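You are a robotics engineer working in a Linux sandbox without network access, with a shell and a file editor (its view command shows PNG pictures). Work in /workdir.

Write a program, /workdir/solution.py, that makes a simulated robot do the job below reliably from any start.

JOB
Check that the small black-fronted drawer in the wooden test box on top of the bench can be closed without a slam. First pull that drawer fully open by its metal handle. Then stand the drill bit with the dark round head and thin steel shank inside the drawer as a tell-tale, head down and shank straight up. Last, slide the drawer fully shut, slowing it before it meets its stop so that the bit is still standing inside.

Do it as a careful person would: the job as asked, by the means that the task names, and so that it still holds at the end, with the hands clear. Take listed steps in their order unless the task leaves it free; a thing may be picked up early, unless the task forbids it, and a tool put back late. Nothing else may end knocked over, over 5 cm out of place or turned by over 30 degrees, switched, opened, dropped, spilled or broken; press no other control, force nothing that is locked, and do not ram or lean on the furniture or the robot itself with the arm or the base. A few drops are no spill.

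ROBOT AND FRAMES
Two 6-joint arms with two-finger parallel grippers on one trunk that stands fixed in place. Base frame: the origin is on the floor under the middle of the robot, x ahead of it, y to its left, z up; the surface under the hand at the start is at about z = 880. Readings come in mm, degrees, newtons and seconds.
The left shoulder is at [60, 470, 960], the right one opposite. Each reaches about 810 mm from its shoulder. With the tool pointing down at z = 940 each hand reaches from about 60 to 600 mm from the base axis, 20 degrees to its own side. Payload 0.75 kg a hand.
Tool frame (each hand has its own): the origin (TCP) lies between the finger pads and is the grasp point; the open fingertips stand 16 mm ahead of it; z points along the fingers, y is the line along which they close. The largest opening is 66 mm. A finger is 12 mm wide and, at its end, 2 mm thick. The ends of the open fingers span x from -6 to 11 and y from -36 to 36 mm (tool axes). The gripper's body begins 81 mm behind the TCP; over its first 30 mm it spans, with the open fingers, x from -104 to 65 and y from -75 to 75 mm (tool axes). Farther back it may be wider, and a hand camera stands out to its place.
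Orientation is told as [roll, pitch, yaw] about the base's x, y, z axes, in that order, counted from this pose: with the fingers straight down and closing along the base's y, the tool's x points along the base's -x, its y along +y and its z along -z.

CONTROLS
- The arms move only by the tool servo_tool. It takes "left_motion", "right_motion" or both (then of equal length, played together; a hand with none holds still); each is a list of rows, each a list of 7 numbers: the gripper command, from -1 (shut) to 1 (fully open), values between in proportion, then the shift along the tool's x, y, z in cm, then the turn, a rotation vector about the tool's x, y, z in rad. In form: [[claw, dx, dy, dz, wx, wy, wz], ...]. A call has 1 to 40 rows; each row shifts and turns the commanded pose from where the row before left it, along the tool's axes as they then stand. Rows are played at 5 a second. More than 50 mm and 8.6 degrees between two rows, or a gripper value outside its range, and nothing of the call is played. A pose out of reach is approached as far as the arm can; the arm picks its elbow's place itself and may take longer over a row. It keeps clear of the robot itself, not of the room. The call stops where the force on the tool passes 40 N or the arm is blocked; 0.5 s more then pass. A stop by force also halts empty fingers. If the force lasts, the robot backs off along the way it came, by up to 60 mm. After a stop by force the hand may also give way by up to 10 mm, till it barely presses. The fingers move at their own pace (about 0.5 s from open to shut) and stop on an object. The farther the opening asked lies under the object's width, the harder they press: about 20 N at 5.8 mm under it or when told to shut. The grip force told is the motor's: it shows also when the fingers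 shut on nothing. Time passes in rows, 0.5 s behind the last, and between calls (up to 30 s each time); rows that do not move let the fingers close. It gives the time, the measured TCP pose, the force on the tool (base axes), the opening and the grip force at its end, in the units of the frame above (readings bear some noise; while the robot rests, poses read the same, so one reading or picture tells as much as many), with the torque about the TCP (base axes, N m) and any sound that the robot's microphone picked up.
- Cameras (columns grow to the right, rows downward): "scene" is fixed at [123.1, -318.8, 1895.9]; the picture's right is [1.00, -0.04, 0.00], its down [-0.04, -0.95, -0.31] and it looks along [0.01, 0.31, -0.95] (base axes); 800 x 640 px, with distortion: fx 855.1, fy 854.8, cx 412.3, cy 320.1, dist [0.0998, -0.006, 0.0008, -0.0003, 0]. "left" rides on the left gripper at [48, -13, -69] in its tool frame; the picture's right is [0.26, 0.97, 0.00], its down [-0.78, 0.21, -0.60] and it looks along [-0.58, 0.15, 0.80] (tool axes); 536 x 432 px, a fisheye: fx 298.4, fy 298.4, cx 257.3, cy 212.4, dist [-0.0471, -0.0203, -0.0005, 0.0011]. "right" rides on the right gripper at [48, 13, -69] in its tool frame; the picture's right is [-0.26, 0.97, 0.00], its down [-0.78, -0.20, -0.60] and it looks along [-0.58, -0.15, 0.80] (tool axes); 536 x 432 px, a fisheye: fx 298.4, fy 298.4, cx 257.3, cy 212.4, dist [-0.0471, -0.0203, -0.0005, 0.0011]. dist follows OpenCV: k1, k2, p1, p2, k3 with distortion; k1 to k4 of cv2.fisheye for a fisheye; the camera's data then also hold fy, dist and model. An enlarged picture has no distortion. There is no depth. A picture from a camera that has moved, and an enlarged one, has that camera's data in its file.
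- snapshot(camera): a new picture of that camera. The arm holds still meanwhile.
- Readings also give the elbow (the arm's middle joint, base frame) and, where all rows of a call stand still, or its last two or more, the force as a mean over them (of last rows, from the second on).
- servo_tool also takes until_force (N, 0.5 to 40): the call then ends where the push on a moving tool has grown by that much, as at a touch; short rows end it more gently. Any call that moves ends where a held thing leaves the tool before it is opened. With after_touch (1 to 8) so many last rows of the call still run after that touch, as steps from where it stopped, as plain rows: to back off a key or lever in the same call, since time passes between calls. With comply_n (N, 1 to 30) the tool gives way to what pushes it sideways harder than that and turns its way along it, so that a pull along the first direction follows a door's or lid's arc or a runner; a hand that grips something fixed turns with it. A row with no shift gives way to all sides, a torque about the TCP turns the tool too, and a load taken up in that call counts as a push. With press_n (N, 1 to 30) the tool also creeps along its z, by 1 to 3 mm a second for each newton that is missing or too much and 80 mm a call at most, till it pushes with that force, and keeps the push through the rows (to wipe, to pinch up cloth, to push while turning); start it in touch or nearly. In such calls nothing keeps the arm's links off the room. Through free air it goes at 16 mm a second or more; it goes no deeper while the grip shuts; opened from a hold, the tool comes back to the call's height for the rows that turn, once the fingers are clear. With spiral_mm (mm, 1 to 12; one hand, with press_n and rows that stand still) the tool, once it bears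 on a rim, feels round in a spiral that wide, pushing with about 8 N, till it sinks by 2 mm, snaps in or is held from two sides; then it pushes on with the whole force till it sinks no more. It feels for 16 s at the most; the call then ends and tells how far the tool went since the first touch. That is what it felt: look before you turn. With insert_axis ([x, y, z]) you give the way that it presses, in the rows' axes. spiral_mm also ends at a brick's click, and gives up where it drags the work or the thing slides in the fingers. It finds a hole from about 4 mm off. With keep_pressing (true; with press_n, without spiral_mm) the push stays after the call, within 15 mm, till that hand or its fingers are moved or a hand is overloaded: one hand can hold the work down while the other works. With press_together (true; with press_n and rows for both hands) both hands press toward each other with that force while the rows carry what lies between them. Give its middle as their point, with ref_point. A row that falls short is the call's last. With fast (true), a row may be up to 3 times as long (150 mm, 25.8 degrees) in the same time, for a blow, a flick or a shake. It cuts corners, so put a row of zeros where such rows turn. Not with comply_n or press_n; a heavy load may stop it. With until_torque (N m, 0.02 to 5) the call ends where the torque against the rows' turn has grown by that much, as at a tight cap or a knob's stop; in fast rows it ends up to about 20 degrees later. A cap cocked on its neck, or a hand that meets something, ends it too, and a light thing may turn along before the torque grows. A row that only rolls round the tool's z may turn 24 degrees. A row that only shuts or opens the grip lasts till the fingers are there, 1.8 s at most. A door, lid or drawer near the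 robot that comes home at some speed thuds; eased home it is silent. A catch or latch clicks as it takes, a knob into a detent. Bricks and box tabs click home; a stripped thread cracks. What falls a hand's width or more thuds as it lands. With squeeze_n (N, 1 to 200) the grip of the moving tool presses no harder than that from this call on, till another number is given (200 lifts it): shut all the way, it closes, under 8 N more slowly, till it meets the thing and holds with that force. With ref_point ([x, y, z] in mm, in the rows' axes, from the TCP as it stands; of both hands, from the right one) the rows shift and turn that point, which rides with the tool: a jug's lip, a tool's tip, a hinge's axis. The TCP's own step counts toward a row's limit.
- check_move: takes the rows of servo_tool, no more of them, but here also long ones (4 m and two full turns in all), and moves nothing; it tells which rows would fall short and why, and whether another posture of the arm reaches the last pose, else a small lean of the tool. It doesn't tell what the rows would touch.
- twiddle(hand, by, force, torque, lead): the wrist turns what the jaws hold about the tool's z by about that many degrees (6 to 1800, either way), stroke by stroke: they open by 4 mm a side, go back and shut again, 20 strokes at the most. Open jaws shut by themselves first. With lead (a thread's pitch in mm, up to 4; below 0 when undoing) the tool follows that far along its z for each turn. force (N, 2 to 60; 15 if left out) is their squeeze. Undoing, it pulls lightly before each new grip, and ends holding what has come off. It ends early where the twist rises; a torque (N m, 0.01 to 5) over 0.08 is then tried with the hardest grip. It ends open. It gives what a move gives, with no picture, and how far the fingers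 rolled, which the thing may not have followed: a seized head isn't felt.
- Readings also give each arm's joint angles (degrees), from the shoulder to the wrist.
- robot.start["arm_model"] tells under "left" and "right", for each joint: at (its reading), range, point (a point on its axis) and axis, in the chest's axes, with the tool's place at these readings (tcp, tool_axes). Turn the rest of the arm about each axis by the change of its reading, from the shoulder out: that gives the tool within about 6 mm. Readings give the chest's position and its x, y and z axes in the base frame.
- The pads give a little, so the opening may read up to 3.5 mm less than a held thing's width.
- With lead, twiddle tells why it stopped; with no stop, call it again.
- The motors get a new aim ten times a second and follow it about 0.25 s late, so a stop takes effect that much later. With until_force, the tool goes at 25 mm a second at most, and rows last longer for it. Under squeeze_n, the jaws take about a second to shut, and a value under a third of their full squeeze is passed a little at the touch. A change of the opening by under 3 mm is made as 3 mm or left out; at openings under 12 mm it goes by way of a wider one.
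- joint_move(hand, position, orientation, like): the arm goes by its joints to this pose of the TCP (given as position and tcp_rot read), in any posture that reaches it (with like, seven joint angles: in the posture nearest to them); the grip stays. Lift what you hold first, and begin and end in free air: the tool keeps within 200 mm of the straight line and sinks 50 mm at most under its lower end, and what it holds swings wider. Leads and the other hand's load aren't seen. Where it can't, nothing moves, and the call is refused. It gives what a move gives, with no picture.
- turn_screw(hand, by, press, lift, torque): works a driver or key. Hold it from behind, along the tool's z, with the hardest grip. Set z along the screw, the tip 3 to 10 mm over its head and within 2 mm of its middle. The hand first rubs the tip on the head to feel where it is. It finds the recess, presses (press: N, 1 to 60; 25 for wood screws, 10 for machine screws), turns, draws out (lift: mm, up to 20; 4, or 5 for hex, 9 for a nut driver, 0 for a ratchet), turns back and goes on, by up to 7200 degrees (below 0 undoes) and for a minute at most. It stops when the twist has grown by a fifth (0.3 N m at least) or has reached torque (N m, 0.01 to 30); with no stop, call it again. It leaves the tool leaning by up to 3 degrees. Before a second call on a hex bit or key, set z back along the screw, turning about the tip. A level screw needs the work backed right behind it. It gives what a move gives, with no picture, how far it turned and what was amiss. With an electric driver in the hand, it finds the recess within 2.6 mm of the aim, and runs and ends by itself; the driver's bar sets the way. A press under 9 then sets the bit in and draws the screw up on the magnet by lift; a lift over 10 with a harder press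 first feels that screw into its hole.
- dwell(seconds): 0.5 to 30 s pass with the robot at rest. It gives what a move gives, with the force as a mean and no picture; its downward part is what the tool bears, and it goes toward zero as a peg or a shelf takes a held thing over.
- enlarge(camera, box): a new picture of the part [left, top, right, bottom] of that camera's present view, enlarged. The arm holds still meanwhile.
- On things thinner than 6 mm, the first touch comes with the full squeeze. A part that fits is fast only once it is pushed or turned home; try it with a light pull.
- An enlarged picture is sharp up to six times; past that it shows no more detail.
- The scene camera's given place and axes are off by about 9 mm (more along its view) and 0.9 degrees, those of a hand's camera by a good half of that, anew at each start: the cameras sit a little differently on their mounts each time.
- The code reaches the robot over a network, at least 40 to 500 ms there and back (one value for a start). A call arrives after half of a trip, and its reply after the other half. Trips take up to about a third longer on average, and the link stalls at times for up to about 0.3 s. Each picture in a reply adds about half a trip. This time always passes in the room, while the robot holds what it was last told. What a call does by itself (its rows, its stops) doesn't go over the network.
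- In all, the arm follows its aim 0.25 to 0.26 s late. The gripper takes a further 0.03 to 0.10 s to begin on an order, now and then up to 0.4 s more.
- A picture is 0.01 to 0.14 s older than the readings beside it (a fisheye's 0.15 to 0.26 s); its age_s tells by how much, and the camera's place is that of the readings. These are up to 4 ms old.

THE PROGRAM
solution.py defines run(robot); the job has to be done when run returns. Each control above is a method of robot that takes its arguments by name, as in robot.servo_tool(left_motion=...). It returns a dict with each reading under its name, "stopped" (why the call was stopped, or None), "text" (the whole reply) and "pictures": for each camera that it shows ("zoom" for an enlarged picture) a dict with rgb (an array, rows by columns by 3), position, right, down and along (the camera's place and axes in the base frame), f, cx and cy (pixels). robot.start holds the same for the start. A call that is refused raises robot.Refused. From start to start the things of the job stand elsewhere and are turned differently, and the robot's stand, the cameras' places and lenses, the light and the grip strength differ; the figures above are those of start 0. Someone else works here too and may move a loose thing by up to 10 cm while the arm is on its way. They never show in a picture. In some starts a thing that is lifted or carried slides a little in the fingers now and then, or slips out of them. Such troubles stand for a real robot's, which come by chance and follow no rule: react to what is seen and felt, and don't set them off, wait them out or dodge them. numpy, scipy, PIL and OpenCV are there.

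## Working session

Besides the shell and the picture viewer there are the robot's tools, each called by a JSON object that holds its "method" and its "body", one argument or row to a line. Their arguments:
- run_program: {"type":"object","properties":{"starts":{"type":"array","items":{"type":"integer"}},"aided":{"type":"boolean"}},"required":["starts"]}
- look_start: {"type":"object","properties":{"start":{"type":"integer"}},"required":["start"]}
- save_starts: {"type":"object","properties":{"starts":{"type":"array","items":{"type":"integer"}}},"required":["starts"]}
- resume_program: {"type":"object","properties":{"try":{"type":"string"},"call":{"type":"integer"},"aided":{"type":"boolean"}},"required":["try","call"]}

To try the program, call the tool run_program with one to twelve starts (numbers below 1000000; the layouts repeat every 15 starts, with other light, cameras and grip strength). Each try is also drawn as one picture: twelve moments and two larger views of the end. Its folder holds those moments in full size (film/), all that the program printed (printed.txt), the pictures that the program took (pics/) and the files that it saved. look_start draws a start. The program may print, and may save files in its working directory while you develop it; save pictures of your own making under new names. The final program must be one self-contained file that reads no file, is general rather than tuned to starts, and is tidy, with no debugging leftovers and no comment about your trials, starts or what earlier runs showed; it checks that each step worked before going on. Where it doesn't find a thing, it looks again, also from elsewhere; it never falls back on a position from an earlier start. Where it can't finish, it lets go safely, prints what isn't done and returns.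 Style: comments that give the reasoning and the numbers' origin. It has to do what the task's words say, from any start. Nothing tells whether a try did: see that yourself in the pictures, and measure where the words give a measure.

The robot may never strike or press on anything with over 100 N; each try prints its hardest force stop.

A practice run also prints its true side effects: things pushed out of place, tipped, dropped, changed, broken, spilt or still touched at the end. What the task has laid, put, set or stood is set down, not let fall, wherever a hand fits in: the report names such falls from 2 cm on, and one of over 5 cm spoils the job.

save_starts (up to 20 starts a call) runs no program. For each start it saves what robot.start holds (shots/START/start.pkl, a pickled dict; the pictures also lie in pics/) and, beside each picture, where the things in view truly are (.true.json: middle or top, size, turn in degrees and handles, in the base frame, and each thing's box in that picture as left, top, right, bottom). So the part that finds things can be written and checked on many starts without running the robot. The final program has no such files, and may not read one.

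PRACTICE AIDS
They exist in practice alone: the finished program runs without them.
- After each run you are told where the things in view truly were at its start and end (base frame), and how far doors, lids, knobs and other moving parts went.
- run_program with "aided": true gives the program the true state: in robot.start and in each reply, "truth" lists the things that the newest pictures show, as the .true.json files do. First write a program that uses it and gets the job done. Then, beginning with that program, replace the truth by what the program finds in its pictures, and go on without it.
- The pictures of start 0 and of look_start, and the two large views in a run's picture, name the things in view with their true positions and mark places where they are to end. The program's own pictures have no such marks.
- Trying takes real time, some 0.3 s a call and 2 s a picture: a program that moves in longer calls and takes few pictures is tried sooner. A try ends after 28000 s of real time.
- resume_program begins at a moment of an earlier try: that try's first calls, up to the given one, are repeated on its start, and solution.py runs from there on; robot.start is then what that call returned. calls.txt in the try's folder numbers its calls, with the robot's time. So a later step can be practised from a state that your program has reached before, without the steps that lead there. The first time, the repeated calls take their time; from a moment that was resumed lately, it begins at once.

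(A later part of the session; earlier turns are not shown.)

```bash
cd /workdir && cat src/20_arm.py && cat dev/build.sh && cat dev/harness.py
```

```text
# ---------------------------------------------------------------------------- the arms
class Trouble(Exception):
    """A step did not work."""


class Stopped(Trouble):
    """The robot ended a move by itself."""


SHOULDERS = {"left": np.array([60, 470, 960.0]), "right": np.array([60, -470, 960.0])}
TOOL_DOWN = np.diag([-1.0, 1.0, -1.0])
WRIST_BACK = 200                 # from the TCP to the wrist's middle
STRETCH = 582                    # upper arm and forearm measure 606 together; the elbow must stay a little bent


def leaning(heading, tilt, side=0):
    """Tool axes with the fingers tilted from straight down toward a heading; they close level unless leant aside."""
    turns = [turn(np.multiply.outer(*pair)) for pair in ((heading, Z), (side, X), (tilt, -Y))]
    return turns[0] @ turns[1] @ turns[2] @ TOOL_DOWN


def camera_pose(picture):
    return np.array(picture["position"], float), np.array([picture[k] for k in ("right", "down", "along")], float).T


class Arm:
    """One arm with its camera. aim is the commanded pose; place and axes are where the soft joints got to."""

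    def __init__(self, robot, name):
        self.robot, self.name = robot, name
        self.skew = np.eye(3)           # how the tool truly stands to its reading
        self.thuds = 0                  # heard during this arm's moves
        self.read(robot.start)
        self.aim, self.aim_axes, self.asked_gap = self.place, self.axes, OPEN_GAP
        picture = robot.start["pictures"][name]
        eye, axes = camera_pose(picture)
        self.told_mount = self.mount = ((eye - self.place) @ self.axes, self.axes.T @ axes)
        self.mount_share, self.lightest = 0, picture["rgb"]
        self.calibrate(picture)

    def read(self, reply):
        self.place = np.array(reply[self.name + "_position"], float)
        rotation = Rotation.from_euler("xyz", reply[self.name + "_tcp_rot"], degrees=True)
        self.axes = rotation.as_matrix() @ TOOL_DOWN @ self.skew
        self.gap, self.force = reply[self.name + "_finger_gap"], norm(reply[self.name + "_contact_force"])
        self.joints = list(reply[self.name + "_joint angles"])
        self.thuds += "heard: thud" in reply["text"]

    def calibrate(self, picture):
        """Finds how the camera truly sits, from its view of the open fingers.

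        The black fingers stay put while the room changes behind them, so the lightest of all pictures shows them best.
        """
        self.lightest = np.maximum(self.lightest, picture["rgb"])
        eye, axes = self.told_mount
        fingers = find_fingers(View(dict(picture, rgb=self.lightest), eye, axes))
        if fingers.share() > max(0.6, self.mount_share):
            self.mount, self.mount_share = ((eye - fingers.place) @ fingers.axes, fingers.axes.T @ axes), fingers.share()

    def look(self):
        picture = self.robot.snapshot(camera=self.name)["pictures"][self.name]
        if self.mount_share < 0.95 and self.gap > OPEN_GAP - 1:
            self.calibrate(picture)
        # The camera's told pose gives the tool's at the very moment of the picture.
        eye, axes = camera_pose(picture)
        axes = Rotation.from_matrix(axes @ self.told_mount[1].T).as_matrix()
        self.place, self.axes = eye - axes @ self.told_mount[0], axes @ self.skew
        view = View(picture, self.place + self.axes @ self.mount[0], self.axes @ self.mount[1])
        view.hide_fingers(self.place, self.axes, self.gap)
        return view

    def true_up(self, fit, axes):
        """Corrects the wrist's readings by a seen thing whose true axes are known; gives where that thing then is."""
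        correction = axes @ fit.axes.T
        change = self.axes.T @ correction @ self.axes
        self.skew, self.axes, self.aim_axes = self.skew @ change, self.axes @ change, self.aim_axes @ change
        return self.place + correction @ (fit.place - self.place)

    def go(self, place=None, axes=None, gap=None, speed=140, via=()):
        """Moves the aim in straight lines (speed in mm/s), by way of the poses via, and waits till the arm has followed."""
        place = self.aim if place is None else np.array(place, float)
        axes = self.aim_axes if axes is None else axes
        self.asked_gap = self.asked_gap if gap is None else gap
        claw = 2 * self.asked_gap / OPEN_GAP - 1
        if norm(turn_of(self.aim_axes.T @ axes)) > 115:
            # The shorter way round may lead over the end of the wrist's roll, so a long turn goes by its middle.
            middle = (self.aim + place) / 2
            via = via or [(middle, leaning(heading_of(middle - SHOULDERS[self.name]), 15))]
        poses, rows = [(self.aim, self.aim_axes), *via, (place, axes)], []
        for (start, start_axes), (end, end_axes) in zip(poses, poses[1:]):
            shift = self.skew @ start_axes.T @ (end - start)
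            spin = self.skew @ turn_of(start_axes.T @ end_axes)
            count = int(np.ceil(max(5 * norm(shift) / speed, norm(spin) / 6, 1)))       # 5 rows a second
            rows += [[claw, *(shift / count / 10 @ turn(spin * i / count)), *np.radians(spin / count)] for i in range(count)]
        rows.append([claw] + [0] * 6)
        self.aim, self.aim_axes = place, axes
        for i in range(0, len(rows), 40):
            reply = self.robot.servo_tool(**{self.name + "_motion": np.array(rows[i:i + 40], float).tolist()})
            self.read(reply)
            if reply["stopped"] or "out of reach" in reply["text"]:
                self.aim, self.aim_axes = self.place, self.axes         # the robot goes on from where it got to
                break
        if reply["stopped"]:
            raise Stopped(reply["stopped"])

    def fold_to(self, place, axes):
        """Goes by the joints, which also works from a straight elbow."""
        rotation = Rotation.from_matrix(axes @ self.skew.T @ TOOL_DOWN).as_euler("xyz", degrees=True)
        reply = self.robot.joint_move(hand=self.name, position=place, orientation=rotation.tolist(), like=self.joints)
        self.read(reply)
        self.aim, self.aim_axes = self.place, self.axes
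        if reply["stopped"]:
            raise Stopped(reply["stopped"])

    def lower_to(self, place, axes, gap=None, speed=70):
        """For a move downward: the joints' friction leaves the hand some 7 mm over its aim."""
        self.go(place - 7 * Z, axes, gap, speed)

    def bring(self, place, axes=None, speed=40, within=3.0):
        """Brings the hand itself to the place: the aim leads it by as much as it trails now.

        Only for moves that go on the way of the last one, since a joint that turns round first sticks.
        """
        for _ in range(3):
            self.go(self.aim + place - self.place, axes, speed=speed)
            miss = norm(place - self.place)
            if miss < within:
                break
            if miss > 9:        # more than friction ever leaves
                raise Trouble(f"something is in the {self.name} hand's way")

    def lag(self, way):
        return (self.aim - self.place) @ way

    def feel(self, way, limit, speed=10):
        """Creeps on along a way that the hand is moving already, till it meets something; tells whether it did.

        The force reading is mostly friction, but the arm is a spring of about 1.5 N/mm: a hand that falls
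        6 mm further behind its aim than it was presses with some 9 N. That push is then taken back.
        """
        lags = [self.lag(way)] * 2
        for _ in range(int(limit / 2.5)):
            try:
                self.go(self.aim + 2.5 * way, speed=speed)
            except Stopped:
                return True
            push = self.lag(way) - np.median(lags)
            # Where the arm is stiffer, the reading nears the robot's own limit of 40 N sooner.
            if push > 6 or (push > 3.5 and self.force > 29):
                self.go(self.aim - push * way, speed=15)
                return True
            lags.append(self.lag(way))
        return False

    def withdraw(self, distance):
        """Backs off along the fingers; the aim rises first, as the shoulder sticks for about 15 mm."""
        self.go(self.aim + max(0, 8 - self.lag(Z)) * Z, speed=40)
        self.go(self.aim - distance * self.aim_axes[:, 2], speed=50)


# ---------------------------------------------------------------------------- room for the hand
def box_points(low, high):
    points = grid(*[np.linspace(a, b, int((b - a) / 16) + 2) for a, b in zip(low, high)])
    return points[((points == low) | (points == high)).sum(axis=1) >= 2]


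def right_hand_points(gap):
    """Points on the edges of the fingers, their rail, the motor, the camera and the wrist (tool axes)."""
    boxes = [((-32, -75, -104), (30, 75, -81)), ((-110, -22, -150), (-55, 22, -98)),
             ((42, 4, -88), (64, 22, -66)), ((-25, -30, -225), (25, 30, -104))]
    return np.vstack([finger_points(gap, -1), finger_points(gap, 1)] + [box_points(*box) for box in boxes])


# What stands fixed on the bench, as boxes in the shut drawer's frame.
MACHINES = [((44, -130, -68), (345, 130, 66)),          # test box
            ((40, -262, -68), (140, -138, 115)),        # runner tester
            ((18, -215, 15), (40, -185, 45)),           # its knob
            ((29, -207, -35), (40, -193, -21)),         # its button
            ((-10, -565, -68), (270, -375, -38)),       # foot of the press
            ((72, -530, -38), (230, -435, 450)),        # its ram, head and lever
            ((-30, -680, -68), (80, -580, 62)),         # heater
            ((-135, 236, -68), (400, 256, 600))]        # partition


def drawer_boxes(out):
    """Handle, front and side walls of the drawer, when it stands out so far."""
    boxes = [((-5, -50, -5), (FRONT_X, 50, 5)), ((FRONT_X, -FRONT_Y, -FRONT_Z), (50, FRONT_Y, FRONT_Z)),
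             ((50, WALL_Y, -38), (310, WALL_Y + 7, WALL_Z)), ((50, -WALL_Y - 7, -38), (310, -WALL_Y, WALL_Z))]
    return [(low - out * X, high - out * X) for low, high in np.array(boxes, float)]


def clearance(tcps, axes, gap, boxes, doubt):
    """The right hand's least distance to the boxes for many poses, if these may lie sideways by doubt."""
    points = right_hand_points(gap) @ np.swapaxes(axes, 1, 2) + tcps[:, None]
    least = np.full(len(tcps), np.inf)
    for low, high in boxes:
        beyond = np.maximum(low - points, points - high) - doubt * (X + Y)
        least = np.minimum(least, (norm(np.maximum(beyond, 0)) + np.minimum(beyond.max(axis=-1), 0)).min(axis=1))
    return least


def reach_left(tcps, axes, shoulder):
    """How much further the arm could stretch."""
    return STRETCH - norm(tcps - WRIST_BACK * axes[..., 2] - shoulder)


#!/bin/bash
cd /workdir
if [ "$1" = final ]; then cat src/*.py > solution.py; else cat src/*.py dev/harness.py > solution.py; [ -n "$1" ] && echo "DROP = $1" >> solution.py; fi
python3 -m py_compile solution.py && wc -l solution.py


# ======================= development harness
import pickle, sys, time
np.set_printoptions(suppress=True, precision=1, linewidth=200)
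_run = run
LOG = []
_out = open('trace.txt', 'w'); _print = print
def print(*a):
    _print(*a, file=_out, flush=True)
    if str(a[0]).startswith(('Trying', 'Giving', 'While')): _print(str(a[0])[:130])
TRUTH = {}
def _who():
    f = sys._getframe(2); names = []
    while f and len(names) < 3:
        if f.f_code.co_name not in ('call', 'go', '<listcomp>', 'look', '_look', 'run', '_run'): names.append(f.f_code.co_name)
        f = f.f_back
    return '<'.join(names[:2])
class _Robot:
    def __init__(self, robot):
        self._r = robot; self.start = robot.start; self.Refused = robot.Refused; self.n = 0
        self._t(robot.start)
    def _t(self, r):
        for t in r.get('truth') or []: TRUTH[t['name']] = t
    def __getattr__(self, k):
        def call(**kw):
            self.n += 1
            r = getattr(self._r, k)(**kw); self._t(r); self.last = r
            extra = [l for l in r['text'].split('\n') if 'sound' in l.lower() or 'hear' in l.lower() or 'short' in l.lower() or 'reach' in l.lower()]
            if extra or r.get('stopped'): print('   !!', self.n, r.get('stopped'), extra)
            return r
        return call
_go = Arm.go
def _go2(self, *a, **k):
    who = _who()
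    try: _go(self, *a, **k)
    finally:
        r = self.robot.last; self.gf = r[self.name + "_grip_force"]
        print('%3d %s %-24s t%.0f p%s lag%s r%.1f F%s g%.1f f%.0f' % (self.robot.n, self.name[0].upper(), who, r['time_s'], self.place, self.aim - self.place,
              norm(turn_of(self.aim_axes @ self.axes.T)), np.round(r[self.name + '_contact_force']).astype(int), self.gap, self.gf))
Arm.go = _go2
_look0 = Arm.look
def _look(self):
    v = _look0(self); r = self.robot.last; pic = dict(r['pictures'][self.name])
    pic['rgb'] = cv2.imencode('.png', pic['rgb'])[1]
    LOG.append(dict(n=self.robot.n, hand=self.name, who=_who(), pic=pic, eye=v.eye, axes=v.axes, place=self.place, tool=self.axes, gap=self.gap, truth=r.get('truth'), fits=[], share=self.mount_share))
    return v
Arm.look = _look
_ff = fit_front
def fit_front(*a, **k):
    f = _ff(*a, **k)
    if f and LOG:
        LOG[-1]['fits'].append(('front', f.place, f.axes, f.edges, f.hits, f.visible))
        H = np.array(TRUTH['test drawer']['handles'][0]) if 'test drawer' in TRUTH else 0
        pn = f.edges[:, 0] > FRONT_X - 1
        print('%3d   front err%s rot%s panel %d/%d handle %d/%d' % (LOG[-1]['n'], f.place - H, turn_of(f.axes), f.hits[pn].sum(), f.visible[pn].sum(), f.hits[~pn].sum(), f.visible[~pn].sum()), 'test drawer' in TRUTH and TRUTH['test drawer']['now'])
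    else: print('      front none')
    return f
_tu = Arm.true_up
def _tu2(self, *a):
    p = _tu(self, *a); H = np.array(TRUTH['test drawer']['handles'][0]) if 'test drawer' in TRUTH else 0
    print('      trued %s err%s skew%s' % (self.name, p - H, turn_of(self.skew))); return p
Arm.true_up = _tu2
def _logged(view, f):
    A = swing(Z, f.axis); E = bit_outline((view.eye - f.place) @ A)
    _, _, o, fd, vis = match(view, E, f.place, A, 4)
    t = TRUTH.get('26 mm cup bit')
    if likeness(f) > 0.85:
        LOG[-1]['fits'].append(('bit', f.place, A, E, (fd > 0) & (np.abs(o) < 2), vis))
        e = f.place + (34.5 - FOOT) * f.axis - (t['centre'] if t else 0)
        print('%3d   bit err%s ax%s head %.2f shank %.2f' % (LOG[-1]['n'], e, f.axis * 57.3, f.head, f.shank), t and (t['centre'], t['tilt']))
    return f
_fs, _fl = fit_standing, fit_lying
def fit_standing(view, *a): return _logged(view, _fs(view, *a))
def fit_lying(view, *a): return _logged(view, _fl(view, *a))
_cg, _cb, _sd, _fh = Job.choose_grip, Job.check_bit, Job.set_down, fit_head
def _cg2(self, *a):
    grip = _cg(self, *a); print("plan r%.1f %s h%d t%d H%d room%.1f s%d" % grip); return grip
Job.choose_grip = _cg2
SHARES = []
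def fit_head(*a):
    b = _fh(*a); SHARES.append(b.head); return b
def _cb2(self):
    SHARES.clear(); _cb(self); t = TRUTH.get('26 mm cup bit') or dict(centre=0, tilt=-1)
    print("held", self.held.place, "%.1f H%.0f" % (self.held_tilt(), self.held_height()), "foot", self.foot(), "share %.2f" % max(SHARES), t['centre'], t['tilt'])
Job.check_bit = _cb2
def _sd2(self, spot, grip):
    print("place r%.1f %s h%d t%d H%d room%.1f s%d" % grip, spot); _sd(self, spot, grip)
Job.set_down = _sd2
_ft = Arm.fold_to
def _ft2(self, *a):
    _ft(self, *a); print('fold', self.place, self.joints, self.robot.last['time_s'], self.robot.last['text'][:200].replace(chr(10), '|'))
Arm.fold_to = _ft2
# forced drops, to practise the recovery: DROP = (number of the carry, fraction of the way)
DROP = None
_carry = Job.carry
def _carry2(self, foot, grip, speed, via=()):
    self.carries = getattr(self, 'carries', 0) + 1
    if DROP and self.carries == DROP[0]:
        r = self.right; rng = np.random.default_rng(int(abs(r.place[0]) * 10))
        axes = self.frame @ leaning(grip.heading, grip.tilt)
        place = self.to_base(foot) - axes @ (self.held.place - FOOT * self.held.axis)
        if via: r.go(*self.carrying_pose(via[1], grip), via=[self.carrying_pose(via[0], grip)])
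        az = rng.uniform(0, 360)
        r.go(r.aim + DROP[1] * (place - r.aim) + DROP[2] * Z, turn(turn(az * Z) @ X * rng.uniform(*DROP[3])) @ axes)
        r.go(gap=30); r.go(gap=0); raise Stopped('forced drop')
    return _carry(self, foot, grip, speed, via)
Job.carry = _carry2
def run(robot):
    try: _run(_Robot(robot))
    except Exception as e:
        import traceback; print(traceback.format_exc()); _print('EXC', repr(e)[:200])
    finally: pickle.dump(LOG, open('log.pkl', 'wb'))
```

```bash
cd /workdir && sed -n 286,310p src/30_job.py; ls runs | tail -8; grep -n "Trying\|Giving\|While\|!!" runs/041_start162/trace.txt | cut -c1-200
```

```text
            i = np.argmax(rating)
            best.append(Grip(rating[i], foot[i], heading[i], tilt, height, room[i]))
        return best

    def places_in_tray(self, height):
        spots = grid(np.arange(-125, -49, 15), np.arange(-44, 17, 10), [FLOOR_Z])
        spots = np.array([spot for spot in spots if all(norm(spot - failed) > 20 for failed in self.failed_spots)])
        return self.upright_grips(spots, np.arange(40, 91, 10.0), height, TRAVEL)

    @staticmethod
    def cost_of(askew):
        """A bit set down up to 10 degrees askew just rocks onto its head: it tips only from 33 degrees on."""
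        return 0.6 * abs(askew) + 10 * max(abs(askew) - 10, 0)

    def grip_for_standing(self, bit):
        """A low grip that leaves the hand much room both here and in the tray."""
        foot = np.append(self.to_drawer(bit.place)[:2], -HANDLE_Z)

        def rating(pair):
            low, high = sorted(grip.rating for grip in pair)
            return low + high / 2 - self.cost_of(pair[0].tilt - pair[1].tilt) - pair[0].height / 4

        pairs = []
        for height in PINCH_HEIGHTS:
            picks = self.upright_grips(foot[None], np.arange(-60, 91, 5.0), height, self.out)
040_start156
040_start157
040_start159
040_start26
041_start160
041_start161
041_start162
041_start166
73:Trying again: forced drop.
74:   !! 58 stopped in row 5 (right hand): the held thing left the tool; the commanded pose is now the measured one []
76:Trying again: stopped in row 5 (right hand): the held thing left the tool; the commanded pose is now the measured one.
95:Trying again: the bit is not where it was seen.
121:Trying again: the bit is not where it was seen.
146:Trying again: the bit is not where it was seen.
164:Trying again: the bit is not where it was seen.
189:Trying again: the bit is not where it was seen.
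207:Giving up: the bit is not where it was seen. Not done: the bit does not stand in the drawer; the drawer is not shut on the bit.
```

```bash
cd /workdir && sed -n 60,150p runs/041_start162/trace.txt | cut -c1-190; cat dev/show.py
```

```text
 46   bit err[3.3 8.6 1.5] ax[ 3.5 -1.  57.2] head 0.99 shank 0.59 ([308.0, -256.0, 914.0], 0)
 47 R pick_bit<take_bit        t86 p[ 310.5 -247.7  924.8] lag[ 1.2 -2.  -6.5] r1.4 F[-1  4  8] g8.7 f32
held [19.1 -0.2 30. ] 33.9 H36 foot [ -53.6 -416.9  -70.7] share 0.99 [309.0, -256.0, 914.0] 0
 49 R pick_bit<take_bit        t90 p[ 307.6 -251.7  950.5] lag[4.1 2.  7.8] r0.7 F[  2   2 -12] g8.7 f32
held [18.8  0.  30.2] 33.2 H36 foot [ -56.7 -421.9  -42.1] share 0.80 [305.0, -260.0, 940.0] 1
 51 R carry<_carry2            t96 p[300.4   8.6 954.8] lag[ 3.1  2.8 -2.8] r0.2 F[-10 -15  -4] g8.7 f32
held [18.8 -0.2 32.1] 31.2 H38 foot [ -59.9 -161.   -39.5] share 0.80 [303.0, 1.0, 950.0] 3
 53 R carry<_carry2            t100 p[ 251.2  130.4 1013.1] lag[ 2.   5.7 -3.4] r0.4 F[ -8 -26  -7] g8.7 f32
held [20.2 -0.1 31.9] 33.6 H38 foot [-108.8  -40.7   18.1] share 1.00 [255.0, 122.0, 1007.0] 2
place r8.0 [-110.  -34.  -29.] h90 t30 H36 room9.1 s0 [-110.  -34.  -29.]
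 55 R _carry2<set_down         t101 p[251.6 134.7 991.2] lag[ 1.6  1.4 18.5] r1.9 F[12 30  5] g8.7 f32
 56 R _carry2<set_down         t103 p[251.6 134.7 991.7] lag[ 1.6  1.4 18. ] r1.8 F[ 2  4 -5] g29.7 f0
 57 R _carry2<set_down         t104 p[251.3 135.1 992.5] lag[ 1.9  1.  17.2] r1.8 F[ 1  4 -1] g8.5 f31
Trying again: forced drop.
   !! 58 stopped in row 5 (right hand): the held thing left the tool; the commanded pose is now the measured one []
 58 R raise_right_hand<after_trouble_with_bit t106 p[ 250.   134.3 1041.5] lag[0. 0. 0.] r0.0 F[ 4 13  8] g0.0 f25
Trying again: stopped in row 5 (right hand): the held thing left the tool; the commanded pose is now the measured one.
 59 R withdraw<raise_right_hand t107 p[ 249.7  133.  1046.9] lag[0.3 1.3 2.6] r0.1 F[ -8 -26 -11] g0.0 f25
 60 R withdraw<raise_right_hand t108 p[ 246.1  121.1 1059.6] lag[ 0.9 -4.3 20.1] r1.3 F[ 9 30  8] g0.0 f25
 61 R raise_right_hand<after_trouble_with_bit t110 p[ 246.1  120.8 1059.7] lag[ 0.9 -4.  20. ] r1.3 F[ 8 29  6] g0.0 f25
 62 R take_bit<put_bit_in      t111 p[ 246.2  120.6 1059.8] lag[ 0.8 -3.8 19.9] r1.3 F[ 9 27  6] g0.0 f25
 63 R watch_bench<find_bit     t115 p[ 211.6 -106.2 1082.1] lag[ 1.9 -4.1  7.4] r0.5 F[ 3 18  5] g65.8 f0
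 64   bit err[ 106.2 -352.6  -47.5] ax[  9.9 -55.3 -11.1] head 0.63 shank 0.60 ([259.0, 126.0, 953.0], 0)
 65 L look_into_tray<find_bit  t121 p[  84.7  239.8 1070.5] lag[ 1.3 -0.1  8.9] r1.7 F[ 1 -1 -9] g43.6 f0
 66 L look_into_tray<find_bit  t124 p[ 282.1  229.  1068.3] lag[ 2.  -1.6  0.5] r0.7 F[-10   7  -9] g65.7 f0
 67   bit err[ -3.1 -15.4   7.8] ax[ 0.7  3.3 57.2] head 0.98 shank 0.84 ([259.0, 126.0, 953.0], 0)
 67   bit err[ -5.3 -39.6 -18.3] ax[ -4.6 -56.7  -6.5] head 0.98 shank 0.75 ([259.0, 126.0, 953.0], 0)
 68 L look_into_tray<find_bit  t129 p[  84.5  242.  1075.3] lag[ 1.5 -2.3  4.1] r0.6 F[ 6  9 -7] g65.7 f0
 69 L look_into_tray<find_bit  t131 p[  83.8  239.3 1021.4] lag[ 2.2  0.4 -2. ] r0.7 F[-1 -1  7] g65.7 f0
 70 R hover<see_how_it_rests   t135 p[ 266.3   46.2 1069.4] lag[ 0.9  2.6 -0.3] r0.7 F[-13 -21 -11] g65.8 f0
 71   bit err[  2.9   7.7 -12.3] ax[-1.7  4.  57.1] head 0.75 shank 0.98 ([259.0, 126.0, 953.0], 0)
 71   bit err[ -0.9  36.1 -45.6] ax[-8.9 56.3 -6.3] head 0.88 shank 0.60 ([259.0, 126.0, 953.0], 0)
 72 R hover<see_how_it_rests   t141 p[ 202.    68.3 1071.7] lag[-0.3  2.1 -2.6] r0.5 F[ -2 -21 -10] g65.8 f0
plan r-27.6 [-100.1  -41.5  -38.3] h98 t35 H46 room-13.1 s-10
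 74 R hover<pick_bit           t147 p[ 250.8   75.9 1014. ] lag[ 1.4 -1.4  1.9] r0.3 F[ 4 11  5] g65.8 f0
Trying again: the bit is not where it was seen.
 76 R withdraw<raise_right_hand t149 p[ 250.5   74.8 1012.8] lag[ 1.7 -0.3  8.3] r0.5 F[-1 -2 -5] g65.8 f0
 77 R withdraw<raise_right_hand t151 p[ 249.4   58.5 1035.4] lag[ 1.  -4.6 13.9] r0.9 F[ 6 17  1] g65.8 f0
 78 R raise_right_hand<after_trouble_with_bit t152 p[ 248.4   54.5 1045.2] lag[ 2.  -0.6 19.3] r1.7 F[-1  0 -9] g65.8 f0
 79 R take_bit<put_bit_in      t153 p[ 248.5   54.7 1045.9] lag[ 1.9 -0.8 18.6] r1.5 F[ 0  1 -8] g65.8 f0
 80 R watch_bench<find_bit     t157 p[ 212.3 -109.1 1077.9] lag[ 1.2 -1.2 11.6] r1.0 F[ 1  5 -5] g65.8 f0
 81   bit err[ 111.7 -353.9  -51.6] ax[ 15.1 -53.7 -13. ] head 0.58 shank 0.75 ([259.0, 126.0, 953.0], 0)
 82 L look_into_tray<find_bit  t163 p[  84.1  238.7 1071. ] lag[1.9 1.  8.4] r1.7 F[ 0  0 -9] g65.7 f0
 83 L look_into_tray<find_bit  t166 p[ 282.6  227.8 1068.9] lag[ 1.5 -0.4 -0.1] r0.4 F[-9  7 -8] g65.7 f0
 84   bit err[ -3.6 -14.8   8.2] ax[ 0.4  3.8 57.2] head 0.97 shank 0.82 ([259.0, 126.0, 953.0], 0)
 84   bit err[ -5.9 -40.5 -19.2] ax[ -5.3 -56.7  -6.5] head 0.97 shank 0.68 ([259.0, 126.0, 953.0], 0)
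 85 L look_into_tray<find_bit  t171 p[  84.5  240.  1075.5] lag[ 1.5 -0.3  3.9] r0.8 F[ 6  8 -7] g65.7 f0
 86 L look_into_tray<find_bit  t172 p[  85.1  238.5 1020.8] lag[ 0.9  1.2 -1.4] r0.8 F[-2  0  7] g65.7 f0
 87 R hover<see_how_it_rests   t177 p[ 265.1   47.2 1069.6] lag[ 1.8  1.9 -0. ] r0.5 F[-13 -21 -12] g65.8 f0
 88   bit err[  2.8   6.8 -11.2] ax[-1.4  3.7 57.2] head 0.77 shank 0.98 ([259.0, 126.0, 953.0], 0)
 88   bit err[  0.3  33.4 -42.6] ax[-6.2 56.6 -6.4] head 0.86 shank 0.66 ([259.0, 126.0, 953.0], 0)
 89 R hover<see_how_it_rests   t183 p[ 201.9   69.  1070.6] lag[-0.5  1.7 -1. ] r0.4 F[ -3 -26 -12] g65.8 f0
plan r-4.3 [-100.9  -38.7  -68. ] h90 t28 H52 room-3.6 s0
 91 R hover<pick_bit           t195 p[ 260.2   64.8 1054.2] lag[2.3 1.  2.9] r0.3 F[ -9 -18  -9] g65.8 f0
 92   bit err[ 1.8  8.2 -8.4] ax[-1.2  3.3 57.2] head 0.78 shank 0.90 ([259.0, 126.0, 953.0], 0)
 92   bit err[  6.6  31.5 -36.9] ax[ 0.   0.  57.3] head 0.69 shank 0.61 ([259.0, 126.0, 953.0], 0)
plan r-4.3 [-102.1  -37.2  -68. ] h90 t28 H52 room-3.6 s0
 93 R lower_to<pick_bit        t203 p[ 259.6   98.7 1008.3] lag[ 0.9  3.1 -0.8] r0.4 F[ -8 -22  -5] g31.8 f0
 94   bit err[ 0.3  5.3 -4.9] ax[-1.2  2.5 57.2] head 0.66 shank 0.93 ([259.0, 126.0, 953.0], 0)
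 94   bit err[ 0.3  5.5 -5.3] ax[-1.3  2.  57.3] head 0.66 shank 0.88 ([259.0, 126.0, 953.0], 0)
 95 R lower_to<pick_bit        t205 p[258.6 114.9 983.7] lag[0.4 2.9 0.1] r0.4 F[ -8 -22  -5] g31.8 f0
Trying again: the bit is not where it was seen.
 97 R withdraw<raise_right_hand t206 p[259.1 116.3 991.5] lag[-0.1  1.5 -0.7] r0.7 F[-10 -25  -7] g31.8 f0
 98 R withdraw<raise_right_hand t208 p[257.4 103.8 999.3] lag[ 1.6 -2.5 22.4] r1.8 F[ 6 14 -2] g31.8 f0
 99 R raise_right_hand<after_trouble_with_bit t210 p[ 257.   101.2 1056.6] lag[2.  0.1 7.9] r0.6 F[ -8 -19 -11] g31.8 f0
100 R take_bit<put_bit_in      t211 p[ 257.1  101.2 1057. ] lag[1.9 0.1 7.5] r0.6 F[ -8 -19 -10] g31.8 f0
101 R watch_bench<find_bit     t215 p[ 213.1 -107.6 1080.7] lag[ 0.4 -2.7  8.8] r0.6 F[ 4 12  2] g65.8 f0
103 L look_into_tray<find_bit  t222 p[  84.9  238.8 1070.2] lag[1.1 0.9 9.2] r1.8 F[ 1  0 -9] g65.7 f0
104 L look_into_tray<find_bit  t224 p[ 281.9  229.7 1067.6] lag[ 2.2 -2.3  1.2] r0.7 F[ -9   8 -10] g65.7 f0
105   bit err[ -3.3 -14.6   8.3] ax[ 0.5  3.8 57.2] head 0.98 shank 0.82 ([259.0, 126.0, 953.0], 0)
105   bit err[ -5.9 -39.8 -18.6] ax[ -5.7 -56.7  -6.3] head 0.98 shank 0.67 ([259.0, 126.0, 953.0], 0)
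106 L look_into_tray<find_bit  t229 p[  86.4  241.9 1075.1] lag[-0.4 -2.2  4.3] r0.4 F[ 6  8 -8] g65.7 f0
107 L look_into_tray<find_bit  t231 p[  85.3  239.6 1021.6] lag[ 0.7  0.1 -2.2] r0.7 F[-2 -2  7] g65.7 f0
108 R hover<see_how_it_rests   t235 p[ 264.2   46.8 1069.5] lag[3.  2.6 0.2] r0.4 F[-13 -21 -11] g65.8 f0
109   bit err[  3.1   7.4 -11.5] ax[-1.7  3.9 57.1] head 0.77 shank 0.95 ([259.0, 126.0, 953.0], 0)
109   bit err[ -0.   33.2 -42.3] ax[-7.9 56.4 -6.5] head 0.84 shank 0.55 ([259.0, 126.0, 953.0], 0)
110 R hover<see_how_it_rests   t242 p[ 200.4   68.8 1070.7] lag[ 1.3  2.1 -1. ] r0.3 F[ -3 -27 -11] g65.8 f0
111   bit err[  7.8  15.2 -11.2] ax[-5.4 -3.6 56.9] head 0.60 shank 0.88 ([259.0, 126.0, 953.0], 0)
plan r-4.3 [-100.6  -38.2  -68. ] h90 t28 H52 room-3.6 s0
112 R hover<pick_bit           t252 p[ 261.    65.3 1054.5] lag[1.9 0.9 2.4] r0.2 F[-2 -2  0] g65.8 f0
113   bit err[ 1.6  8.3 -9.1] ax[-1.   3.4 57.2] head 0.79 shank 0.93 ([259.0, 126.0, 953.0], 0)
113   bit err[ 1.6  8.3 -9.1] ax[-1.   3.4 57.2] head 0.79 shank 0.93 ([259.0, 126.0, 953.0], 0)
plan r-4.3 [-102.4  -37.1  -68. ] h90 t28 H52 room-3.6 s0
114 R lower_to<pick_bit        t259 p[ 259.2   99.2 1006.7] lag[1.  2.7 0.1] r0.2 F[ -8 -21  -5] g31.8 f0
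115   bit err[ 0.3  5.1 -7.5] ax[-1.5 -4.4 57.1] head 0.66 shank 0.85 ([259.0, 126.0, 953.0], 0)
116 R lower_to<pick_bit        t261 p[257.3 113.2 981.4] lag[ 1.5  2.3 -0.2] r0.3 F[ -8 -23  -4] g31.8 f0
Trying again: the bit is not where it was seen.
118 R withdraw<raise_right_hand t262 p[257.9 115.2 988.5] lag[ 0.9  0.3 -0.1] r0.4 F[-10 -25  -6] g31.8 f0
119 R withdraw<raise_right_hand t264 p[257.5 102.8 997.7] lag[ 1.3 -3.7 21.6] r1.4 F[ 6 17 -1] g31.8 f0
120 R raise_right_hand<after_trouble_with_bit t266 p[ 257.1  100.1 1054.7] lag[ 1.7 -1.   9.8] r0.7 F[ -8 -17 -10] g31.8 f0
121 R take_bit<put_bit_in      t267 p[ 257.3   99.9 1055.8] lag[ 1.5 -0.8  8.7] r0.6 F[ -7 -16 -11] g31.8 f0
import sys; sys.path.insert(0,'/workdir/dev')
from geo import *
exec(open('/workdir/src/10_vision.py').read())
def entries(run):
    import glob
    L=pickle.load(open(glob.glob('/workdir/runs/%03d_start%s'%(int(str(run).split('.')[0]),(str(run)+'.*').split('.')[1]))[0]+'/log.pkl','rb'))
    for e in L: e['pic']['rgb']=cv2.imdecode(e['pic']['rgb'],1)
    return L
def view(e):
    v=View(e['pic'],e['eye'],e['axes']);v.hide_fingers(e['place'],e['tool'],e['gap']);return v
def draw_e(e,s=1.5,crop=None,fits=None):
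    v=view(e);img=cv2.resize(bright(e['pic']['rgb'],.7),None,fx=s,fy=s,interpolation=cv2.INTER_CUBIC)
    for k,p,a,E,h,vis in (fits or e['fits']):
        u=v.pixel(E[:,:3]@a.T+p)
        for q,hh,vv in zip((u+.5)*s-.5,h,vis): cv2.circle(img,tuple(np.round(q).astype(int).tolist()),1,(0,255,0) if hh else (255,0,0) if vv else (0,0,255),-1)
    if crop: img=img[int(crop[1]*s):int(crop[3]*s),int(crop[0]*s):int(crop[2]*s)]
    return img
if __name__=='__main__':
    cols=int(sys.argv[1]);s=float(sys.argv[2]);crop=None;ims=[];lab=[]
    for a in sys.argv[3:]:
        if a[0]=='c': crop=[int(x) for x in a[1:].split(',')];continue
        run,ns=a.split(':');L={e['n']:e for e in entries(run)}
        for n in ns.split(','): ims.append(draw_e(L[int(n)],s,crop));lab.append(run+':'+n)
    mont(ims,cols,'/workdir/view/a.png',1,lab)
```

```bash
cd /workdir && python3 dev/show.py 3 1 41.162:67,92,94,96 41.161:67 41.166:67 2>&1 | tail -3; grep -n "look_into_tray\|Trying\|plan" runs/041_start161/trace.txt runs/041_start166/trace.txt | cut -c1-170 | head -50
```

```text
runs/041_start161/trace.txt:47:plan r13.0 [ -65.6 -405.   -68. ] h35 t30 H36 room30.8 s0
runs/041_start161/trace.txt:50:plan r14.4 [ -84.2 -400.5  -68. ] h35 t30 H36 room48.4 s0
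runs/041_start161/trace.txt:73:Trying again: forced drop.
runs/041_start161/trace.txt:79: 65 L look_into_tray<find_bit  t124 p[  77.9  171.3 1073.4] lag[ 1.7 -1.2 10.2] r1.7 F[ 1 -3 -9] g44.4 f0
runs/041_start161/trace.txt:80: 66 L look_into_tray<find_bit  t126 p[ 275.9  162.  1075.4] lag[ 4.  -2.4 -0.2] r0.7 F[-10  10  -9] g66.0 f0
runs/041_start161/trace.txt:82: 68 L look_into_tray<find_bit  t132 p[  78.9  171.7 1082.7] lag[ 0.7 -1.6  0.9] r0.3 F[ 6 11 -7] g66.0 f0
runs/041_start161/trace.txt:83: 69 L look_into_tray<find_bit  t134 p[  79.4  169.6 1027.5] lag[ 0.2  0.5 -3.9] r0.9 F[-2 -1  6] g66.0 f0
runs/041_start161/trace.txt:91:Trying again: the bit was not found.
runs/041_start161/trace.txt:94: 79 L look_into_tray<find_bit  t166 p[  77.5  168.6 1073.1] lag[ 2.1  1.5 10.5] r1.6 F[ 1 -2 -9] g66.0 f0
runs/041_start161/trace.txt:95: 80 L look_into_tray<find_bit  t168 p[ 278.2  162.1 1072.1] lag[ 1.7 -2.5  3.1] r0.3 F[-10   9  -8] g66.0 f0
runs/041_start161/trace.txt:97: 82 L look_into_tray<find_bit  t176 p[  78.   171.9 1081.5] lag[ 1.6 -1.8  2.1] r0.5 F[ 6 11 -7] g66.0 f0
runs/041_start161/trace.txt:98: 83 L look_into_tray<find_bit  t178 p[  77.8  168.9 1028.8] lag[ 1.8  1.2 -5.2] r1.0 F[-2  0  7] g66.0 f0
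runs/041_start161/trace.txt:106:Trying again: the bit was not found.
runs/041_start161/trace.txt:110: 93 L look_into_tray<find_bit  t210 p[  78.6  171.  1072.7] lag[ 1.  -0.9 10.9] r1.8 F[ 1 -1 -9] g66.0 f0
runs/041_start161/trace.txt:111: 94 L look_into_tray<find_bit  t213 p[ 274.9  161.6 1074.7] lag[ 5.  -2.   0.5] r0.5 F[-10   9  -9] g66.0 f0
runs/041_start161/trace.txt:113: 96 L look_into_tray<find_bit  t220 p[  78.2  172.2 1081.4] lag[ 1.4 -2.1  2.2] r0.5 F[ 7 12 -6] g66.0 f0
runs/041_start161/trace.txt:114: 97 L look_into_tray<find_bit  t221 p[  78.4  169.5 1026.1] lag[ 1.2  0.6 -2.5] r0.8 F[ 0 -1  7] g66.0 f0
runs/041_start161/trace.txt:121:Trying again: the bit was not found.
runs/041_start161/trace.txt:125:107 L look_into_tray<find_bit  t250 p[  77.6  168.1 1074.7] lag[2.  2.  8.9] r1.8 F[ 0 -1 -8] g66.0 f0
runs/041_start161/trace.txt:126:108 L look_into_tray<find_bit  t253 p[ 276.7  161.  1076.6] lag[ 3.2 -1.4 -1.4] r0.4 F[-9  9 -8] g66.0 f0
runs/041_start161/trace.txt:128:110 L look_into_tray<find_bit  t260 p[  81.3  170.5 1081.8] lag[-1.7 -0.4  1.8] r0.6 F[ 5 12 -7] g66.0 f0
runs/041_start161/trace.txt:129:111 L look_into_tray<find_bit  t261 p[  80.4  168.  1027.5] lag[-0.8  2.1 -3.9] r0.9 F[-1 -1  6] g66.0 f0
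runs/041_start161/trace.txt:137:Trying again: the bit was not found.
runs/041_start161/trace.txt:140:121 L look_into_tray<find_bit  t291 p[  78.   169.8 1073.9] lag[1.6 0.3 9.7] r1.7 F[ 1 -2 -9] g66.0 f0
runs/041_start161/trace.txt:141:122 L look_into_tray<find_bit  t294 p[ 278.6  162.5 1073.5] lag[ 1.3 -2.9  1.7] r0.6 F[-10   9  -9] g66.0 f0
runs/041_start161/trace.txt:143:124 L look_into_tray<find_bit  t300 p[  78.4  172.  1084.7] lag[ 1.2 -1.9 -1.1] r0.5 F[ 5 12 -7] g66.0 f0
runs/041_start161/trace.txt:144:125 L look_into_tray<find_bit  t301 p[  78.6  169.2 1027.1] lag[ 1.   0.9 -3.5] r1.0 F[-1  0  7] g66.0 f0
runs/041_start161/trace.txt:151:Trying again: the bit was not found.
runs/041_start161/trace.txt:155:135 L look_into_tray<find_bit  t332 p[  78.2  168.6 1074.4] lag[1.4 1.5 9.2] r1.5 F[ 2 -2 -8] g66.0 f0
runs/041_start161/trace.txt:156:136 L look_into_tray<find_bit  t335 p[ 279.2  158.4 1075.4] lag[ 0.7  1.2 -0.2] r0.5 F[-9 10 -9] g66.0 f0
runs/041_start161/trace.txt:158:138 L look_into_tray<find_bit  t342 p[  78.9  172.6 1080.6] lag[ 0.7 -2.5  3. ] r0.4 F[ 6 12 -6] g66.0 f0
runs/041_start161/trace.txt:159:139 L look_into_tray<find_bit  t344 p[  78.1  168.7 1026.1] lag[ 1.5  1.4 -2.5] r1.0 F[-1 -1  6] g66.0 f0
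runs/041_start161/trace.txt:166:Trying again: the bit was not found.
runs/041_start161/trace.txt:169:149 L look_into_tray<find_bit  t374 p[  77.2  168.4 1073.1] lag[ 2.4  1.7 10.5] r1.6 F[ 1 -1 -8] g66.0 f0
runs/041_start161/trace.txt:170:150 L look_into_tray<find_bit  t377 p[ 277.2  163.4 1074.3] lag[ 2.7 -3.8  0.9] r0.6 F[-9  9 -8] g66.0 f0
runs/041_start161/trace.txt:171:152 L look_into_tray<find_bit  t384 p[  81.1  174.3 1083.1] lag[-1.5 -4.2  0.5] r0.4 F[ 6 11 -6] g66.0 f0
runs/041_start161/trace.txt:172:153 L look_into_tray<find_bit  t385 p[  80.   171.9 1027.6] lag[-0.4 -1.8 -4. ] r0.7 F[-1 -1  6] g66.0 f0
runs/041_start166/trace.txt:48:plan r13.8 [ -79.  -498.2  -68. ] h-5 t30 H36 room51.0 s0
runs/041_start166/trace.txt:51:plan r14.6 [ -85.3 -489.2  -68. ] h0 t30 H36 room59.2 s0
runs/041_start166/trace.txt:73:Trying again: forced drop.
runs/041_start166/trace.txt:79: 65 L look_into_tray<find_bit  t115 p[  82.2  225.5 1076.6] lag[ 0.5 -2.3  8.2] r1.6 F[  1   0 -10] g43.6 f0
runs/041_start166/trace.txt:80: 66 L look_into_tray<find_bit  t118 p[ 276.4  217.7 1071.1] lag[ 4.7 -2.9  2.7] r0.4 F[-9  8 -9] g65.7 f0
runs/041_start166/trace.txt:82: 68 L look_into_tray<find_bit  t124 p[  83.3  228.  1082.7] lag[-0.6 -4.8  2.1] r0.5 F[ 5  8 -8] g65.7 f0
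runs/041_start166/trace.txt:83: 69 L look_into_tray<find_bit  t125 p[  82.6  225.  1027.7] lag[ 0.1 -1.8 -2.9] r0.9 F[-2 -1  7] g65.7 f0
runs/041_start166/trace.txt:89:Trying again: the bit was not found.
runs/041_start166/trace.txt:93: 79 L look_into_tray<find_bit  t154 p[  81.6  224.6 1076.3] lag[ 1.1 -1.4  8.5] r1.5 F[ 2  1 -9] g65.7 f0
runs/041_start166/trace.txt:94: 80 L look_into_tray<find_bit  t156 p[ 279.   217.4 1072.7] lag[ 2.1 -2.6  1.1] r0.4 F[-11   8  -9] g65.7 f0
runs/041_start166/trace.txt:96: 82 L look_into_tray<find_bit  t164 p[  82.8  227.2 1080.8] lag[-0.1 -4.   4. ] r0.6 F[ 7  9 -8] g65.7 f0
runs/041_start166/trace.txt:97: 83 L look_into_tray<find_bit  t165 p[  82.6  224.7 1027.9] lag[ 0.1 -1.5 -3.1] r0.9 F[-3 -1  8] g65.7 f0
runs/041_start166/trace.txt:111:plan r-59.5 [-98.8  -1.6 -24.7] h82 t35 H46 room-15.4 s-20
```

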